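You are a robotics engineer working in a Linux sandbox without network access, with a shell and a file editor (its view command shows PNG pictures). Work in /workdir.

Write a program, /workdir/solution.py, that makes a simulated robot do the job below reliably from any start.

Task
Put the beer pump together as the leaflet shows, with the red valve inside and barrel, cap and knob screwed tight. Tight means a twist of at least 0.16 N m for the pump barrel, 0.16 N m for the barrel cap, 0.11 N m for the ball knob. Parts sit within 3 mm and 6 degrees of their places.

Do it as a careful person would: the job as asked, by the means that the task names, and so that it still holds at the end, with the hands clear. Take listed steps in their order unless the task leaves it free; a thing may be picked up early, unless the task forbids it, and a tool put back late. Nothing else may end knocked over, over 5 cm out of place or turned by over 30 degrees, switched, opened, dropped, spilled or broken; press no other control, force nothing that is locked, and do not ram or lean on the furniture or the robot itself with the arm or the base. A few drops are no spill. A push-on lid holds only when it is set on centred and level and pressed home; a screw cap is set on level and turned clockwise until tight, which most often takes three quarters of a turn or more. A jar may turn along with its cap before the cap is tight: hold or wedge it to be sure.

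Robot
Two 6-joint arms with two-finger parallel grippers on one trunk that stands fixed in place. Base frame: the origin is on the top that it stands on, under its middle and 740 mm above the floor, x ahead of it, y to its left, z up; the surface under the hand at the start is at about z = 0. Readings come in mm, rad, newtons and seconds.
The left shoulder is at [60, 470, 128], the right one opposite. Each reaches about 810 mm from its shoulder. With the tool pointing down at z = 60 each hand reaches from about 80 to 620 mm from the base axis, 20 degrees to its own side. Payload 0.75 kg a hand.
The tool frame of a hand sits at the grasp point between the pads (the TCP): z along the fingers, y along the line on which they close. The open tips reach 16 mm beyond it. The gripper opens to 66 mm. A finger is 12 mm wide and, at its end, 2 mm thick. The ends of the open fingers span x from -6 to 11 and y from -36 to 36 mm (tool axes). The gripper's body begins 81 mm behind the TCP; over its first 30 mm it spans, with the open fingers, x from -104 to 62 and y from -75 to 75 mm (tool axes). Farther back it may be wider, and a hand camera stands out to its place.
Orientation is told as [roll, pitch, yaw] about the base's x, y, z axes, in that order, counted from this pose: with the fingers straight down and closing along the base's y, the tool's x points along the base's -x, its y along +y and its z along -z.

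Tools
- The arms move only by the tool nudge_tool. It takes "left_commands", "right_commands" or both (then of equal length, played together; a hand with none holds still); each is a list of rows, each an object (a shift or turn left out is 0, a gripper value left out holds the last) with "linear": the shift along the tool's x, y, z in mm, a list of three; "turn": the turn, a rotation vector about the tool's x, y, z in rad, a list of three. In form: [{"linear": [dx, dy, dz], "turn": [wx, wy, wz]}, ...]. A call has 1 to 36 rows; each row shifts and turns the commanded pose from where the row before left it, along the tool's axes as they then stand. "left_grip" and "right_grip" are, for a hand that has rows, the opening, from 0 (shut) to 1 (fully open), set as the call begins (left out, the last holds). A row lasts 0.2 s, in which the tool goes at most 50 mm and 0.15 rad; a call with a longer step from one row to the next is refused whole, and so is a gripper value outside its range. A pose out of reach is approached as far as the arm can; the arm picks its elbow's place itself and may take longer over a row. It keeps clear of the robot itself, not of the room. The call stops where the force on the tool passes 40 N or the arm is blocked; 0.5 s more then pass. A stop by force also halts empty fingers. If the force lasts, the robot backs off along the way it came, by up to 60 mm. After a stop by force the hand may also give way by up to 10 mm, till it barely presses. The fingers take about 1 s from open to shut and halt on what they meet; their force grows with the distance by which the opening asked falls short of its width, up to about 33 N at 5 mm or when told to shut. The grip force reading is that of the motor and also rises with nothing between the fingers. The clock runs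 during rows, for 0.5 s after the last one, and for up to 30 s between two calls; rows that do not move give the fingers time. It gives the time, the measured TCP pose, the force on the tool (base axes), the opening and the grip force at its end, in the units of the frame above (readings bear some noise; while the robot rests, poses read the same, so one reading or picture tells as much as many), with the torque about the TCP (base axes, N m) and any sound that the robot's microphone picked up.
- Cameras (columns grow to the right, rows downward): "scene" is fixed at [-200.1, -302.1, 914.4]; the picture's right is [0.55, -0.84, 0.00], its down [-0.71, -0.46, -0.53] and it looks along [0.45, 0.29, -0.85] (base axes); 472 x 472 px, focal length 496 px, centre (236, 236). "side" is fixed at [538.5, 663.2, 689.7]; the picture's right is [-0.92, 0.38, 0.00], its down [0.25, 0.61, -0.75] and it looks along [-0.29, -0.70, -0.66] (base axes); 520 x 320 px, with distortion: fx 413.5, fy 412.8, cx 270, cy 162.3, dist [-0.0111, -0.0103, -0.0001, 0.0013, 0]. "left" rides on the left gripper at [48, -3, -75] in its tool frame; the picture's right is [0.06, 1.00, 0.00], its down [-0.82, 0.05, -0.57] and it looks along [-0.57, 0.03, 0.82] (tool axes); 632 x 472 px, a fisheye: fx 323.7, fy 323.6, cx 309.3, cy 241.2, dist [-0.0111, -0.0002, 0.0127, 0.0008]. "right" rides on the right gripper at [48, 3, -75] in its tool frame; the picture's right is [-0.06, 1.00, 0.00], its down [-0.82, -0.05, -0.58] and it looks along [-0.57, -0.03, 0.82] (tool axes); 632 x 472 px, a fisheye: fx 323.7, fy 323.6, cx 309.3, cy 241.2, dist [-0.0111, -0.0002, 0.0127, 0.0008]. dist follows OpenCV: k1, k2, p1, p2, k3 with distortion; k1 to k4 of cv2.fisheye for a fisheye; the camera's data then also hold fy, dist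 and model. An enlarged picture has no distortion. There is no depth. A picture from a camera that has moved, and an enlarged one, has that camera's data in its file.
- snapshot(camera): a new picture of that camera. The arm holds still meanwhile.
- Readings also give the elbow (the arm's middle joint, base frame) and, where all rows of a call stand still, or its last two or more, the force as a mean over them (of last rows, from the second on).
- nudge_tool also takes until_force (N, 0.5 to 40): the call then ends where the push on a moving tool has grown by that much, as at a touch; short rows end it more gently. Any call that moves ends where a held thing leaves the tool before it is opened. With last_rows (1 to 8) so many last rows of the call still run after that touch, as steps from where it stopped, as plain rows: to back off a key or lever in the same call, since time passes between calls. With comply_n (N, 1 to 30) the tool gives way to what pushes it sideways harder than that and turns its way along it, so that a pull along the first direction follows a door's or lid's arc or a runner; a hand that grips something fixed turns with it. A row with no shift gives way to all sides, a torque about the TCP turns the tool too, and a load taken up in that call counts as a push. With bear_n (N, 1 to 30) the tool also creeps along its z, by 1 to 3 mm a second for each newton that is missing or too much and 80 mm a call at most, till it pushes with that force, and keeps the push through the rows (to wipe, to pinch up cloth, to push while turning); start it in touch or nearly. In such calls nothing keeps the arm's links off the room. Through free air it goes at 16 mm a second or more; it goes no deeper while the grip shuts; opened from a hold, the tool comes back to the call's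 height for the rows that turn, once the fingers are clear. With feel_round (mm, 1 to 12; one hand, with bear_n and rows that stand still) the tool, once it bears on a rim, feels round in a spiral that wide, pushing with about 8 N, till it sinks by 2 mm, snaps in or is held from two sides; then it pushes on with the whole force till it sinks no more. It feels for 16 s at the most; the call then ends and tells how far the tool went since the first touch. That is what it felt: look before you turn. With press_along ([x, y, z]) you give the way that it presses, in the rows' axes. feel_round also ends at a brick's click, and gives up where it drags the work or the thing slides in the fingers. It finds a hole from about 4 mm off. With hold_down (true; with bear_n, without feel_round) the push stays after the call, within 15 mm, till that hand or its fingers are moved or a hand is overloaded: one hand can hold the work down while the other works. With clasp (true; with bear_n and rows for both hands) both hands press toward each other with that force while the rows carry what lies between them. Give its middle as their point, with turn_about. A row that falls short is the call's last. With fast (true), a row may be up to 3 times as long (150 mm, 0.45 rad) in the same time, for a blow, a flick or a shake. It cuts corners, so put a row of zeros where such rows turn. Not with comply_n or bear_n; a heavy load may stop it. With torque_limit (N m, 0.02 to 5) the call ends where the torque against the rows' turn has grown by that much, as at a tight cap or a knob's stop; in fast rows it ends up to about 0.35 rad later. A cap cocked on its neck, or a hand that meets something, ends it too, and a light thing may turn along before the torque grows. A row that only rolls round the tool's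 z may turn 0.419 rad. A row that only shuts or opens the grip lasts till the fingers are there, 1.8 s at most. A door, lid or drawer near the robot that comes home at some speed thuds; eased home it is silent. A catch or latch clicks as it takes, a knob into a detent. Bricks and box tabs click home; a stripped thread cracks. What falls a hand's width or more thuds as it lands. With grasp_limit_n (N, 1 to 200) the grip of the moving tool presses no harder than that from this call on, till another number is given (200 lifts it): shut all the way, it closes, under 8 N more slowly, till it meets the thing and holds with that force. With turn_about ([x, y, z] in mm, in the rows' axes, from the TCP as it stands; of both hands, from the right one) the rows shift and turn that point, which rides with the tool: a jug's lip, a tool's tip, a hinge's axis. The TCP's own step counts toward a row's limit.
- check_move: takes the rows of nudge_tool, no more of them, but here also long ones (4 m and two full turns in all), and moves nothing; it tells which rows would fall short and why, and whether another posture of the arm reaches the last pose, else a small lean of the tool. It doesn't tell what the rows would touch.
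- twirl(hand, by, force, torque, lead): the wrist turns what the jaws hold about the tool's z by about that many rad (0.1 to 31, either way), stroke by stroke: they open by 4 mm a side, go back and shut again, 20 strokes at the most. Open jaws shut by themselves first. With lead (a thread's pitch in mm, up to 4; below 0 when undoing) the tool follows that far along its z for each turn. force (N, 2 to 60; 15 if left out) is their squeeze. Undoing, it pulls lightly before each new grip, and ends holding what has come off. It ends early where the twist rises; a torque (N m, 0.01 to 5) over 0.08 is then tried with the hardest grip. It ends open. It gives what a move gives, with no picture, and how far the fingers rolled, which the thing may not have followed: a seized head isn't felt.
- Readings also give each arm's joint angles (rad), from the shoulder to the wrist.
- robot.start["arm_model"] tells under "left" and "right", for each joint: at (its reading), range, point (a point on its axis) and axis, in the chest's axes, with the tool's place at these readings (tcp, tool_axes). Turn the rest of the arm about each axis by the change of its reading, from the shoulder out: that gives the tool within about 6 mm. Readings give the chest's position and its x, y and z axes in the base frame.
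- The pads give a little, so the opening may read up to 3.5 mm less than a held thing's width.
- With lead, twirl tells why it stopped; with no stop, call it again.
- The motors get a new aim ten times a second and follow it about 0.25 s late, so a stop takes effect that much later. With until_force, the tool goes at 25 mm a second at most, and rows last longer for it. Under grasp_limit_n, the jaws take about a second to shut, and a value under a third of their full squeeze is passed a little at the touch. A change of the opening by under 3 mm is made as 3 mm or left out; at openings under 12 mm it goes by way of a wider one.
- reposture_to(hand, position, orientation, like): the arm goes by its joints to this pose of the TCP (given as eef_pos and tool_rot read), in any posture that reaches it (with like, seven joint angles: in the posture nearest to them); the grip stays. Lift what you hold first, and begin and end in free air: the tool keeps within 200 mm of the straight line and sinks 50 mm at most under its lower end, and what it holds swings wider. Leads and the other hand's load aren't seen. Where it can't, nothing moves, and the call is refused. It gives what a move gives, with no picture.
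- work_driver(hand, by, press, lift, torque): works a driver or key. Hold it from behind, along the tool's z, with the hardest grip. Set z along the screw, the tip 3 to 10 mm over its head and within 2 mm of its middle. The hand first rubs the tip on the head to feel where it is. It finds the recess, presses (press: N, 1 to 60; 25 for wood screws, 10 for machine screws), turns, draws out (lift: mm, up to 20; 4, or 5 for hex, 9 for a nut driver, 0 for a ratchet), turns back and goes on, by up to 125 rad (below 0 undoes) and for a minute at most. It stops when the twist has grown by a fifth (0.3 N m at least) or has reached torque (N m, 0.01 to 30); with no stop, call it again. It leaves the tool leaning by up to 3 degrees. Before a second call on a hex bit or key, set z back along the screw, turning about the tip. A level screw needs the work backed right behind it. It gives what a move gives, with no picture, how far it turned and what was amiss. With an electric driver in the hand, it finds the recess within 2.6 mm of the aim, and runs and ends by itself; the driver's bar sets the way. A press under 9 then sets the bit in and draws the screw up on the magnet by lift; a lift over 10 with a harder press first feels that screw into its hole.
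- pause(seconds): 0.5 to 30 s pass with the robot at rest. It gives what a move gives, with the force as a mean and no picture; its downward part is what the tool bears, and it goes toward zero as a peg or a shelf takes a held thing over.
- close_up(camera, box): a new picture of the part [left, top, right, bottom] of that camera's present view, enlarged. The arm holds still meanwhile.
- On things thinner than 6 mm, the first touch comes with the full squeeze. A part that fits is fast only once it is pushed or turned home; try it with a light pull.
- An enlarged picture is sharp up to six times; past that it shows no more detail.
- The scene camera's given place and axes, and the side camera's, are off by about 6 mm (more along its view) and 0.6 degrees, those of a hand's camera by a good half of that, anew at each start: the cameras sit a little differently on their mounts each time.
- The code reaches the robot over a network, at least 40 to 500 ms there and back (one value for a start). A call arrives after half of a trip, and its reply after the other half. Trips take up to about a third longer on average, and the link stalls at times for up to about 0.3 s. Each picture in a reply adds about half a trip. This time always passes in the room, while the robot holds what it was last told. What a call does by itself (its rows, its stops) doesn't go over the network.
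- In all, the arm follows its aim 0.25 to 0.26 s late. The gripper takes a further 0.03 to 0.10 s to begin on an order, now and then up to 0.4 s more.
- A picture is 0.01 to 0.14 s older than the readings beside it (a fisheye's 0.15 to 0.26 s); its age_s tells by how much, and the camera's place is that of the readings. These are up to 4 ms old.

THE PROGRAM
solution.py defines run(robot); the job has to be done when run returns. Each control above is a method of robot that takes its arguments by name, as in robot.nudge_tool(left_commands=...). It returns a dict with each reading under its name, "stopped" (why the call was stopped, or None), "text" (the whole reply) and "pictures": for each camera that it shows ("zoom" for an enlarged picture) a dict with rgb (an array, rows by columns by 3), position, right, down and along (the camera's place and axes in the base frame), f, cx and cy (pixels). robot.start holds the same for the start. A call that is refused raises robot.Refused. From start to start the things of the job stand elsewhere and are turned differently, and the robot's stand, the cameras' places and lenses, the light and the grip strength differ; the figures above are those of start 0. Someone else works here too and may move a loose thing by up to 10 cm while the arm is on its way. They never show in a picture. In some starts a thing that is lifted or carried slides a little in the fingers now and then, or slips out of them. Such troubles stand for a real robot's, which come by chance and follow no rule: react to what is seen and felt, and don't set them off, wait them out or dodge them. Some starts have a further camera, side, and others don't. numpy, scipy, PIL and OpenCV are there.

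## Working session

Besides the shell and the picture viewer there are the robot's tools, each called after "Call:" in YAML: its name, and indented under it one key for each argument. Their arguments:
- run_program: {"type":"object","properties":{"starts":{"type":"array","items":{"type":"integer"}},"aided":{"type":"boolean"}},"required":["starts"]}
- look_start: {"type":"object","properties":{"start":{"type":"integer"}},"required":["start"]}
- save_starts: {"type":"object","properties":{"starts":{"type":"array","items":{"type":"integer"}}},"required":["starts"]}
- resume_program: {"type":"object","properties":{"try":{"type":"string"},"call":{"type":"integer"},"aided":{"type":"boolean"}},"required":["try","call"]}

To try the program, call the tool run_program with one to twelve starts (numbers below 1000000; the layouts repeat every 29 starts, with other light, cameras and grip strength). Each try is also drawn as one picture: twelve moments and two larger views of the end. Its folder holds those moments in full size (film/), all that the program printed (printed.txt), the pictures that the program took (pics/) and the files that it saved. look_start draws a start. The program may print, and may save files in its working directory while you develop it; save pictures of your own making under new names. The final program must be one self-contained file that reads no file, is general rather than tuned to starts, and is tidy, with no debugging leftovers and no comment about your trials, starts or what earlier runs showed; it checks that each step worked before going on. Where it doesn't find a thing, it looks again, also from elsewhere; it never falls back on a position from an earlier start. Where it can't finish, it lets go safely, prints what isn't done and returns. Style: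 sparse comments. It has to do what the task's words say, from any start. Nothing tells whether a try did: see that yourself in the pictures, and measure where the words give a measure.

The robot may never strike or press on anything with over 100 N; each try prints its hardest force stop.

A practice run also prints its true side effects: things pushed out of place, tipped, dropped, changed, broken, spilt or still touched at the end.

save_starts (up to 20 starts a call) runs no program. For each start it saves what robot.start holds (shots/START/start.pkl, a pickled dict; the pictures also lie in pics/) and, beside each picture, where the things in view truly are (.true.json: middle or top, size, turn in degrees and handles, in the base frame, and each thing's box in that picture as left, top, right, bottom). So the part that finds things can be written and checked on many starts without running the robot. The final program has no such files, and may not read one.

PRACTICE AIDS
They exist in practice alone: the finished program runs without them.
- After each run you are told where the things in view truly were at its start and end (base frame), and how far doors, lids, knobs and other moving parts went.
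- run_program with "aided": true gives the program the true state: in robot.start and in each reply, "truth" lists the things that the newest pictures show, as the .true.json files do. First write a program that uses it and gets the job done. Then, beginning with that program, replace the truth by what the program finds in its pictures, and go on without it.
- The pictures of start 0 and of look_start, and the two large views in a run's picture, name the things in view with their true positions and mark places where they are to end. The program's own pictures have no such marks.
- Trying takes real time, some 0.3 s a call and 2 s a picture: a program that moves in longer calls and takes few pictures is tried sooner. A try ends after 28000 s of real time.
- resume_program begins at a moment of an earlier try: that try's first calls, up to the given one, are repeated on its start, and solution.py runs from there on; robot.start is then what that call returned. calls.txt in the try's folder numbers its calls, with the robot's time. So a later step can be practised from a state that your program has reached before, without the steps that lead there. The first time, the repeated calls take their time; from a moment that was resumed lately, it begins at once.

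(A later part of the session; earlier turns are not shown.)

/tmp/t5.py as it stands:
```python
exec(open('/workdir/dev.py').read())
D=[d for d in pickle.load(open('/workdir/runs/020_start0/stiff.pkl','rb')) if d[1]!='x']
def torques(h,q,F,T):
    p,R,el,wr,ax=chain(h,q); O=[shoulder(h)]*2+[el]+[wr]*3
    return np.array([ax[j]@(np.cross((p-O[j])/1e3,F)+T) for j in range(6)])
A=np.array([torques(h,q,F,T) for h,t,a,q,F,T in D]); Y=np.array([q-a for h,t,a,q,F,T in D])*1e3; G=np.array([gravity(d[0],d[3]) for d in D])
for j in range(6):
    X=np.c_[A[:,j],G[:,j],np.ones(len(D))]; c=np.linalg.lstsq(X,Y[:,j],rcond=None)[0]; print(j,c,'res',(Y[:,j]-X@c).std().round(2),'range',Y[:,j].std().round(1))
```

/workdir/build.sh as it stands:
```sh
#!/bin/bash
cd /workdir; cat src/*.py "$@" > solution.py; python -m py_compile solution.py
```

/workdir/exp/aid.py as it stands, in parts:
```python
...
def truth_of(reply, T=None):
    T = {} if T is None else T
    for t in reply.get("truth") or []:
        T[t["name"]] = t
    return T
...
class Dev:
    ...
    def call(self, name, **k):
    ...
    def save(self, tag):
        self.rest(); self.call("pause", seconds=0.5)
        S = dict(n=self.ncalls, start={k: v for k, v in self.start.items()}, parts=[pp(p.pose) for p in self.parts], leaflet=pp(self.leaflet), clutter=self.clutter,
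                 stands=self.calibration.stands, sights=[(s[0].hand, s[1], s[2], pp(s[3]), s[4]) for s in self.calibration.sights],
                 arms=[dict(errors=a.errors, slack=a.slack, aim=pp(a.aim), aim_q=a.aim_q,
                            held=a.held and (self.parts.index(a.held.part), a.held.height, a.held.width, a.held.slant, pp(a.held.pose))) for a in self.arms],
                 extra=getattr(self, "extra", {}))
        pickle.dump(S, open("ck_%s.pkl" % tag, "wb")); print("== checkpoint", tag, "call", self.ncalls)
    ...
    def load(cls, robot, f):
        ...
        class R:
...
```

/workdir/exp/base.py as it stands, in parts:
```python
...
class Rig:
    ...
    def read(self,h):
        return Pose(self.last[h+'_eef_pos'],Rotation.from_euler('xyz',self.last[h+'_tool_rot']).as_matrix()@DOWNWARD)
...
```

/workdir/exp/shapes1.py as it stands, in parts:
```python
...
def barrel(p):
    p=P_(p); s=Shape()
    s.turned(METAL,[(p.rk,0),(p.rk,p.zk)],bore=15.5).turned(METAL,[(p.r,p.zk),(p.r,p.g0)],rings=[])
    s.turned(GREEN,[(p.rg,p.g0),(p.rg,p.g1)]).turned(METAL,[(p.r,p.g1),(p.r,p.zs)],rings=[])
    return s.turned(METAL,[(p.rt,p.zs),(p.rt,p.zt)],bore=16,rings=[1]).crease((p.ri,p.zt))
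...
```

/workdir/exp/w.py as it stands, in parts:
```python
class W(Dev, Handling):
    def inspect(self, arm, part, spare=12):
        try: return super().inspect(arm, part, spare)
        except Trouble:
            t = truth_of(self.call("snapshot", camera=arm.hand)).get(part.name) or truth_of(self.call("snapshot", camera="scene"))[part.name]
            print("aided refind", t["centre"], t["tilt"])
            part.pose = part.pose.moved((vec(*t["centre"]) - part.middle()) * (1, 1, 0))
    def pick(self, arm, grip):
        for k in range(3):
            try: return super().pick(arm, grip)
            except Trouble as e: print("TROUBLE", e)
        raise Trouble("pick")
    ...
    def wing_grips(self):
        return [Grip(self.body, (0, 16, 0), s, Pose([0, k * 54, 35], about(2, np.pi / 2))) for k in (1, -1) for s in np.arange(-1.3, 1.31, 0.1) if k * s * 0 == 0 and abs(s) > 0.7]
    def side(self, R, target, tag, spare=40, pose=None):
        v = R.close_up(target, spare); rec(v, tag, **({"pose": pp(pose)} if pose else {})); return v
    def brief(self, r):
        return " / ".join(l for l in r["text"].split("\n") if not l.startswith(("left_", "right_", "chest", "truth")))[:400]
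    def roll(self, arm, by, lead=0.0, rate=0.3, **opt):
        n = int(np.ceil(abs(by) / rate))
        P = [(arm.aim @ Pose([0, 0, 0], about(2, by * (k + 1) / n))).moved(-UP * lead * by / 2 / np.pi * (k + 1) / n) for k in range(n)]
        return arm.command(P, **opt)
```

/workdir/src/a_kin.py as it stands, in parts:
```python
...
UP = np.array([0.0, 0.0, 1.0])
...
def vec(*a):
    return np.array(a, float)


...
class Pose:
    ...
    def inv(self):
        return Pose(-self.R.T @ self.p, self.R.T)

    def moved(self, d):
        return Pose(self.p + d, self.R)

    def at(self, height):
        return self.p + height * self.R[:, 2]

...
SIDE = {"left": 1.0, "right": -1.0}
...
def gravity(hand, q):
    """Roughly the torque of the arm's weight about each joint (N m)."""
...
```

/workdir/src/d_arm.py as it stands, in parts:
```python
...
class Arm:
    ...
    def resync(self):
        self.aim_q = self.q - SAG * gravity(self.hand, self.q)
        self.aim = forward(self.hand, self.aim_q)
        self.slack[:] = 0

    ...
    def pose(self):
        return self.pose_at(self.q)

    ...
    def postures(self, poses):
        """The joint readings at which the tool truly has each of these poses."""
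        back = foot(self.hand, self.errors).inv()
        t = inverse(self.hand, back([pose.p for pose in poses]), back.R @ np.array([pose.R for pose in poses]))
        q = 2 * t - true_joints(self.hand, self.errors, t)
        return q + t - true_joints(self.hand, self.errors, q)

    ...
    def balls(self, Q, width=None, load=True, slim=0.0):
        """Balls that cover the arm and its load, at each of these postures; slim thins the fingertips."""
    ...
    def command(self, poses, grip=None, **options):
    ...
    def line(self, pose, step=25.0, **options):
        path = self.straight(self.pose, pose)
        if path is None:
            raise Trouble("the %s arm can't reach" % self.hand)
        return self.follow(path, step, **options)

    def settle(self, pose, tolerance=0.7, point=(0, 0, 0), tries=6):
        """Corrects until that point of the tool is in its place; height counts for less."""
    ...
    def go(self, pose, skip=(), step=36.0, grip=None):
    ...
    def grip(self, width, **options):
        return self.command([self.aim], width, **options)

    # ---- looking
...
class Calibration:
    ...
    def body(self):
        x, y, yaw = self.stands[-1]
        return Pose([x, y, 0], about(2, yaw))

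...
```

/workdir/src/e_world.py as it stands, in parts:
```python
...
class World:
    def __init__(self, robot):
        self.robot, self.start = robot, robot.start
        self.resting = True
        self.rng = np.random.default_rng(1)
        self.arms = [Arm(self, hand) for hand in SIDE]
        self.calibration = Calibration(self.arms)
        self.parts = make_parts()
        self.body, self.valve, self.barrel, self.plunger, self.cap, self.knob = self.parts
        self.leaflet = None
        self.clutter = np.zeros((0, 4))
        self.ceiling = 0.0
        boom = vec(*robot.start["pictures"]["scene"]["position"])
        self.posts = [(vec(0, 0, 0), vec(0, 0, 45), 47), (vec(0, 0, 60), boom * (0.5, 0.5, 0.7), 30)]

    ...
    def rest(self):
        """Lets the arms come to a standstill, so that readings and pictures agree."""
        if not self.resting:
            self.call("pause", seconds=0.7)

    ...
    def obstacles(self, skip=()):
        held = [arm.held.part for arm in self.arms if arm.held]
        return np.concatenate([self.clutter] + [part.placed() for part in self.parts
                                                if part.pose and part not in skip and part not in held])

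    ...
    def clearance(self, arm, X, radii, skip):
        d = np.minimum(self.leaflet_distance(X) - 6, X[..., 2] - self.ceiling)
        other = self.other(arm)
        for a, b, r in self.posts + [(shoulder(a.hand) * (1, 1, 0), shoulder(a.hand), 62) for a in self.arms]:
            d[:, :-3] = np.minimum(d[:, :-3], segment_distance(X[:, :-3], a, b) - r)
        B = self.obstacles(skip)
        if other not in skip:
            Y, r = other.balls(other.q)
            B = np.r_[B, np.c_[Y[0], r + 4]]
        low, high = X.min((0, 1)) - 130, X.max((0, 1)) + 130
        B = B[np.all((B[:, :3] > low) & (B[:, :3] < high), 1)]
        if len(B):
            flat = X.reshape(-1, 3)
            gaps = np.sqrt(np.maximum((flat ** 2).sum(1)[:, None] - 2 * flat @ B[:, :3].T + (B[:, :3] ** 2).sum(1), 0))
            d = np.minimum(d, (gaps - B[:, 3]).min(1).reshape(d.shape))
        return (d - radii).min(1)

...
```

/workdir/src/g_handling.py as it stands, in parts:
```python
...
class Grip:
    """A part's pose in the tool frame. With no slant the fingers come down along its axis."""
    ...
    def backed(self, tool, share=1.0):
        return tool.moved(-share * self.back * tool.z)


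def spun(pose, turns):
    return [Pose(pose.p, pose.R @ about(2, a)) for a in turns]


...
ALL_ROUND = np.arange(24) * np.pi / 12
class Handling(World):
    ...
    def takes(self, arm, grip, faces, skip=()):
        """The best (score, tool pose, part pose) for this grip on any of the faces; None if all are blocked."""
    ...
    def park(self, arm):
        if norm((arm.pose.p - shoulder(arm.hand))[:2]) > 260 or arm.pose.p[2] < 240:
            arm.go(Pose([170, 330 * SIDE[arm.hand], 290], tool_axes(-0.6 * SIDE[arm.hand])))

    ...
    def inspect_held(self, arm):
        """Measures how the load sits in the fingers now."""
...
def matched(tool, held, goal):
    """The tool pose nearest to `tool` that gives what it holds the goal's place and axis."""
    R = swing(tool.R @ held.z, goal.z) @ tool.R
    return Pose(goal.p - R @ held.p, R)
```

```bash
cd /workdir && cat >> /tmp/t5.py <<'E'
print('differences')
dA=np.diff(A,axis=0); dY=np.diff(Y,axis=0); ok=np.array([D[i+1][1]=='press' and D[i][0]==D[i+1][0] for i in range(len(D)-1)])
for j in range(6):
    k=ok.copy()
    for _ in range(4):
        c=(dA[k,j]@dY[k,j])/(dA[k,j]@dA[k,j]); r=dY[:,j]-c*dA[:,j]; k=ok&(np.abs(r)<2.5*r[k].std())
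    print(j,round(c,2),'kp',round(1e3/c,1),'res',r[k].std().round(2),dY[k,j].std().round(1),k.sum(),ok.sum())
# free-air data from the earlier friction experiment
for run in ('008_start20','008_start38','008_start74'):
    F=pickle.load(open(f'/workdir/runs/{run}/fr.pkl','rb'))
    for h in SIDE:
        Y=np.array([f[h][1]-f[h][0] for f in F])*1e3; A=np.array([torques(h,f[h][1],vec(*f[h][2]),vec(*f[h][3])) for f in F]); G=np.array([gravity(h,f[h][1]) for f in F])
        s=''
        for j in range(6):
            X=np.c_[A[:,j],G[:,j]] if j in(1,2,4) else A[:,j:j+1]; c=np.linalg.lstsq(X,Y[:,j],rcond=None)[0]; s+=' | %s %.1f'%(c,(Y[:,j]-X@c).std())
        print(run,h[0],s)
E
python /tmp/t5.py | tail -13
```

```text
differences
0 10.79 kp 92.7 res 5.37 7.6 40 40
1 2.18 kp 457.9 res 8.42 9.3 40 40
2 5.58 kp 179.1 res 2.9 11.6 40 40
3 9.46 kp 105.7 res 4.95 5.7 40 40
4 3.27 kp 305.8 res 9.86 10.7 40 40
5 50.71 kp 19.7 res 6.29 7.1 40 40
008_start20 l  | [12.88] 5.3 | [13.95  1.98] 4.0 | [9.91 2.1 ] 5.2 | [12.43] 2.6 | [5.19 4.32] 3.8 | [71.81] 5.4
008_start20 r  | [13.94] 5.3 | [12.29  2.  ] 4.1 | [7.93 2.17] 4.9 | [9.59] 2.6 | [11.01  1.65] 4.0 | [62.91] 4.3
008_start38 l  | [5.77] 4.6 | [10.86  1.81] 4.5 | [9.63 2.26] 6.1 | [8.98] 2.7 | [ 8.52 -6.13] 3.2 | [68.15] 4.2
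008_start38 r  | [12.36] 6.0 | [15.    1.93] 3.8 | [7.74 2.06] 3.8 | [10.65] 2.4 | [ 6.81 -4.72] 3.9 | [79.82] 4.1
008_start74 l  | [17.] 5.3 | [11.87  1.9 ] 3.3 | [10.37  2.2 ] 4.0 | [7.57] 2.5 | [ 9.11 -0.63] 3.7 | [69.56] 4.4
008_start74 r  | [14.44] 4.8 | [11.49  1.85] 4.1 | [9.8  2.28] 3.9 | [11.68] 2.6 | [ 8.77 -3.  ] 3.4 | [66.77] 4.1
```

```bash
cd /workdir && python - <<'E'
s=open('src/e_world.py').read()
s=s.replace("        self.clutter = np.zeros((0, 4))\n","        self.clutter = self.reserved = np.zeros((0, 4))\n")
s=s.replace("        B = self.obstacles(skip)\n","        B = np.r_[self.obstacles(skip), self.reserved]\n")
open('src/e_world.py','w').write(s)
s=open('src/d_arm.py').read()
s=s.replace('''        return self.command([self.aim], width, **options)
''','''        opening = width > self.width
        self.command([self.aim], width, **options)
        if opening:
            self.job.rest()
            self.resync()
''')
open('src/d_arm.py','w').write(s)
E
cat >> exp/w.py <<'E'
    def sweep(self, arm, grip, poses):
        tools = [f @ grip.pose.inv() for p in poses for f in spun(p, ALL_ROUND[::2] + 0.1)]
        Q = arm.postures(tools); X, r = arm.balls(Q[~np.isnan(Q).any(1)], width=grip.opening)
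        return np.c_[X.reshape(-1, 3), np.tile(r, len(X))]
    def steady(self, R, grips, faces, reserved, skip=()):
        self.reserved = reserved
        opts = [(self.takes(R, g, faces, skip), g) for g in grips]
        self.reserved = reserved[:0]
        opts = [(t[0], g.slant, t[1], g, t[2]) for t, g in opts if t]
        print([(round(float(o[0]), 2), round(float(o[1]), 1)) for o in opts])
        return max(opts, key=lambda o: o[0])[2:]
    def lower(self, arm, tool, most, push=4.0, step=1.5):
        """tool: the nominal pose on the axis; goes down till the force rises"""
        self.rest(); f0 = None
        z = (arm.pose.p - tool.p)[2]
        while z > -most:
            z -= 4.5
            r = arm.line(tool.moved(z * UP), step, learn=False, ease=False); self.rest()
            print("  lower", z.round(1), arm.pose.p - tool.p, arm.force)
            if arm.force[2] > push: return True
        return False
E
cat > exp/e8.py <<'E'
def run(robot):
    w = W.load(robot, "/workdir/runs/016_start0/ck_barrel_up.pkl"); L, R = w.arms
    w.park(R)
    w.pick(L, Grip(w.barrel, w.barrel.holds[0]))
    seat = w.body.pose @ Pose([0, 0, 72])
    take = w.takes(L, L.held, spun(seat.moved(35 * UP), ALL_ROUND), (w.body, w.valve))
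    L.go(take[1]); w.inspect_held(L)
    tool = matched(L.pose, L.held.pose, seat)
    L.settle(tool.moved(27 * UP), 0.7, L.held.pose.p)
    w.lower(L, tool, 3)
    w.inspect_held(L); print("barrel at", (L.pose @ L.held.pose).p - seat.p)
    grips = [g for g in w.wing_grips() if (g.pose.inv().p @ g.pose.inv().z - 35 * g.pose.inv().z[2]) < 0]
    tb, g, _ = w.steady(R, grips, [w.body.pose], w.sweep(L, L.held, [seat, seat.moved(10 * UP)]), (w.valve,))
    R.go(g.backed(tb), grip=g.opening); w.inspect(R, w.body)
    tb = w.body.pose @ g.pose.inv()
    R.line(tb.moved(-3 * tb.z), 12); R.settle(tb, 0.7); R.grip(0)
    w.save("barrel_on")
    def log(r):
        print("q6 %.2f" % L.q[5], L.pose.p - tool.p, "F", L.force, "Tz %.2f" % r["left_wrist_torque"][2], "B", R.pose.p - b0, R.force, r["stopped"])
    b0 = R.pose.p
    for stroke in range(5):
        while L.q[5] > -2.7:
            r = w.roll(L, min(1.2, L.q[5] + 2.85), 2.5, 0.06, torque_limit=0.18); log(r)
            if r["stopped"]: break
        if r["stopped"]: break
        L.grip(60); w.roll(L, -(2.85 - L.q[5])); L.grip(0); print("regrip", L.width)
    print(w.brief(r))
    w.side(R, seat.at(12), "side", 30)
    print(truth_of(w.call("snapshot", camera="scene")).get("pump barrel"))
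    w.save("barrel_tight")
    for k in range(12):
        r = w.roll(L, 0.04, 0, 0.02); log(r); print(w.brief(r)[60:])
    print(truth_of(w.call("snapshot", camera="scene")).get("pump barrel"))
E
./build.sh exp/aid.py exp/w.py exp/e8.py
```

```text
(no output)
```

Call:
resume_program:
  try: "016_start0"
  call: 156
  aided: true

```text
start 0: the program ran to its end; ended at 470 s after 92 calls; force stops 0; side effects: kp body is still touched; kp barrel is still touched; picture: runs/021_start0/film.png
truly, at the start (base frame, mm): check valve middle [416.0, 99.0, 12.0], turned 15.0 degrees; pump plunger middle [447.0, 149.0, 88.0], turned 139.0 degrees; pump barrel middle [433.0, -95.0, 21.0], turned -46.0 degrees; barrel cap middle [92.0, -149.0, 12.0], turned -48.0 degrees; ball knob middle [155.0, 29.0, 17.0], turned -99.0 degrees; beer pump body middle [293.0, 50.0, 42.0], turned -90.0 degrees; drying block middle [315.0, 295.0, 9.0], turned -90.0 degrees; leaflet middle [634.0, 70.0, 133.0], turned -94.0 degrees
truly, at the end (base frame, mm): check valve middle [230.0, 140.0, 83.0], turned 6.0 degrees; pump plunger middle [447.0, 149.0, 88.0], turned 139.0 degrees; pump barrel middle [230.0, 140.0, 137.0], turned 177.0 degrees; barrel cap middle [92.0, -149.0, 12.0], turned -48.0 degrees; ball knob middle [155.0, 29.0, 17.0], turned -99.0 degrees; beer pump body middle [214.0, 140.0, 42.0], turned -89.0 degrees; drying block middle [315.0, 295.0, 9.0], turned -90.0 degrees; leaflet middle [634.0, 70.0, 133.0], turned -94.0 degrees
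F [-0.7  1.2 -0.8] Tz 0.10 B [-0.1  0.2  0.4] [-0.8  1.2 -0.5] None
regrip 37.3
q6 1.65 [ 1.49  1.4  -0.86] F [0.4 3.  0.7] Tz 0.08 B [-0.2  0.2  0.3] [-1.1  1.1  0.1] None
q6 0.46 [ 1.09  1.1  -1.11] F [ 0.3  0.7 -0.8] Tz 0.08 B [-0.39  0.4   0.51] [-0.4  0.9 -0.5] None
q6 -0.74 [ 1.38  1.3  -1.12] F [ 0.2 -1.7  0.3] Tz 0.26 B [-0.4  0.4  0.6] [-0.5  0.8  0.4] None
q6 -1.33 [ 0.99  0.8  -1.25] F [-0.3  2.   0.2] Tz -0.17 B [-0.59  0.2   0.41] [ 0.3  2.9 -0.1] stopped in row 11 (left hand): the torque grew by the amount asked; the commanded pose is now the measured one
clock: 454.9 / left joints allow a turn about the tool's z of: [1.745, -4.363] / stopped in row 11 (left hand): the torque grew by the amount asked; the commanded pose is now the measured one
{'name': 'pump barrel', 'centre': [232.0, 140.0, 137.0], 'size': [44.0, 44.0, 130.0], 'yaw': 177.0, 'tilt': 0, 'foot_top_z': [72.0, 203.0]}
== checkpoint barrel_tight call 235
q6 -1.33 [ 0.89  0.69 -1.24] F [-0.6 -0.5  0.1] Tz 0.45 B [-0.67  0.2   0.33] [-0.5  2.1  0.2] None
f: [1.571, -4.363]
q6 -1.37 [ 1.18  1.19 -1.24] F [-2.1  0.2  0.8] Tz 0.57 B [-1.06  0.51  0.64] [0.2 1.2 0.1] None
f: [1.571, -4.363]
q6 -1.41 [ 1.48  1.4  -1.25] F [-1.4  0.8  0.5] Tz 0.52 B [-1.29  0.49  0.53] [-0.1  1.9 -0.4] None
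f: [1.571, -4.363]
q6 -1.45 [ 1.87  1.7  -1.24] F [ 0.4 -0.8  1.7] Tz 0.51 B [-1.26  0.5   0.44] [-1.3 -0.4 -0.6] None
f: [1.571, -4.538]
q6 -1.50 [ 2.76  1.8  -1.25] F [-0.3 -1.   3. ] Tz 0.46 B [-1.38  0.4   0.32] [-1.2 -2.   0. ] None
f: [1.396, -4.538]
q6 -1.54 [ 3.16  2.21 -1.25] F [1.7 1.  0.9] Tz 0.45 B [-1.39  0.49  0.32] [-1.  -0.7  0.5] None
f: [1.396, -4.538]
q6 -1.59 [ 3.55  2.51 -1.45] F [ 0.2  1.3 -0.3] Tz 0.08 B [-1.39  0.5   0.42] [ 1.   1.6 -1. ] None
f: [1.396, -4.538]
q6 -1.63 [ 3.94  2.61 -1.35] F [0.7 1.6 0. ] Tz 0.20 B [-1.41  0.58  0.41] [-0.7 -0.9  0.9] None
f: [1.396, -4.538]
q6 -1.67 [ 4.54  2.71 -1.16] F [ 2.4  0.5 -0.1] Tz 0.18 B [-1.4   0.59  0.41] [-0.8  0.4  0.2] None
f: [1.222, -4.712]
q6 -1.71 [ 4.93  2.71 -1.06] F [2.3 0.9 0.2] Tz 0.24 B [-1.49  0.59  0.52] [-1.   0.9 -0.2] None
f: [1.222, -4.712]
q6 -1.75 [ 5.73  2.71 -1.07] F [ 1.9 -0.2  0.6] Tz 0.30 B [-1.49  0.59  0.52] [-0.9  0.6  0.5] None
f: [1.222, -4.712]
q6 -1.78 [ 6.22  3.11 -0.97] F [ 2.6  0.5 -0.7] Tz 0.36 B [-1.59  0.59  0.52] [-0.9 -0.8  0.5] None
f: [1.222, -4.712]
{'name': 'pump barrel', 'centre': [230.0, 140.0, 137.0], 'size': [44.0, 44.0, 130.0], 'yaw': 177.0, 'tilt': 0, 'foot_top_z': [72.0, 203.0]}
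```

```bash
cd /workdir && grep -v "^clock" runs/021_start0/printed.txt | head -32
```

```text
inspect pump barrel 0.68 [0.75 0.74 0.16]
pick pump barrel width 36.4 off [-0.79  0.52 -0.15] [-0.34  0.78 -0.76]
held pump barrel ['0.74', '0.74', '0.60', '0.47'] [ 0.25 -0.39 -0.5 ] [-0.04 -0.    0.  ] width 36.4
  lower 21.5 [ 0.77  0.23 21.63] [ 0.25  0.47 -0.24]
  lower 17.0 [ 0.06 -0.14 16.33] [ 1.23 -2.58  0.16]
  lower 12.5 [-0.05  0.2  11.95] [-0.44  0.17 -0.35]
  lower 8.0 [0.23 0.54 6.74] [ 0.28 -1.56  0.29]
  lower 3.5 [0.03 0.54 6.62] [-0.94  2.78  7.04]
held pump barrel ['0.79', '0.79', '0.69', '0.51'] [ 0.94  0.06 -0.48] [-0.04 -0.    0.  ] width 36.4
barrel at [-0.25 -0.08  6.39]
[(1.07, 1.0), (1.31, 1.1)]
inspect pump body 0.84 [ 0.56  0.97 -0.14]
== checkpoint barrel_on call 202
q6 -0.33 [0.72 0.65 6.03] F [1.  0.1 8.4] Tz 0.09 B [ 0.01 -0.09  0.01] [-1.  -0.6  0.9] None
q6 -1.53 [1.32 0.35 5.77] F [0.2 0.6 4.7] Tz 0.08 B [-0.09 -0.1   0.11] [-0.9 -1.2  0.7] None
q6 -2.74 [ 1.43 -0.25  4.92] F [ 1.8 -0.1  6.7] Tz 0.10 B [-0.09  0.    0.21] [-0.7 -0.3  0. ] None
regrip 37.1
q6 1.65 [1.5  0.88 1.5 ] F [-0.2  1.7  0.1] Tz 0.10 B [ 0.01 -0.    0.21] [-0.5  0.2 -0.7] None
q6 0.45 [1.3  0.58 1.55] F [ 1.2 -1.1  1.3] Tz 0.14 B [-0.09  0.1   0.31] [-0.7  0.6  0. ] None
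q6 -0.75 [1.2  0.48 1.24] F [ 0.3 -0.6  1.1] Tz 0.10 B [0.01 0.1  0.41] [-0.8  0.4 -0.1] None
q6 -1.95 [1.1  0.38 0.69] F [-1.2  0.2  0.1] Tz 0.08 B [ 0.1 -0.   0.2] [-0.8  0.9  0. ] None
q6 -2.85 [0.8  0.77 0.38] F [ 0.8  0.8 -0.1] Tz 0.11 B [-0.   -0.01  0.1 ] [-0.9  0.1  1.1] None
regrip 37.3
q6 1.65 [ 1.31  0.49 -0.08] F [-0.6 -0.3  0.8] Tz 0.10 B [ 0.01 -0.    0.21] [-1.5  0.3  0.5] None
q6 0.45 [ 1.4   0.3  -0.15] F [0.6 0.5 0.5] Tz 0.12 B [ 0.01 -0.    0.21] [-0.5  1.6 -0.5] None
q6 -0.75 [ 1.4   0.6  -0.44] F [ 0.   0.8 -0.2] Tz 0.12 B [0.01 0.1  0.31] [-1.1  1.  -0.3] None
q6 -1.95 [ 1.3   0.69 -0.59] F [1.  1.2 0.2] Tz 0.10 B [0.   0.1  0.31] [-0.4  0.9  0.5] None
q6 -2.85 [ 1.    1.09 -1.1 ] F [-0.7  1.2 -0.8] Tz 0.10 B [-0.1  0.2  0.4] [-0.8  1.2 -0.5] None
regrip 37.3
q6 1.65 [ 1.49  1.4  -0.86] F [0.4 3.  0.7] Tz 0.08 B [-0.2  0.2  0.3] [-1.1  1.1  0.1] None
q6 0.46 [ 1.09  1.1  -1.11] F [ 0.3  0.7 -0.8] Tz 0.08 B [-0.39  0.4   0.51] [-0.4  0.9 -0.5] None
q6 -0.74 [ 1.38  1.3  -1.12] F [ 0.2 -1.7  0.3] Tz 0.26 B [-0.4  0.4  0.6] [-0.5  0.8  0.4] None
```

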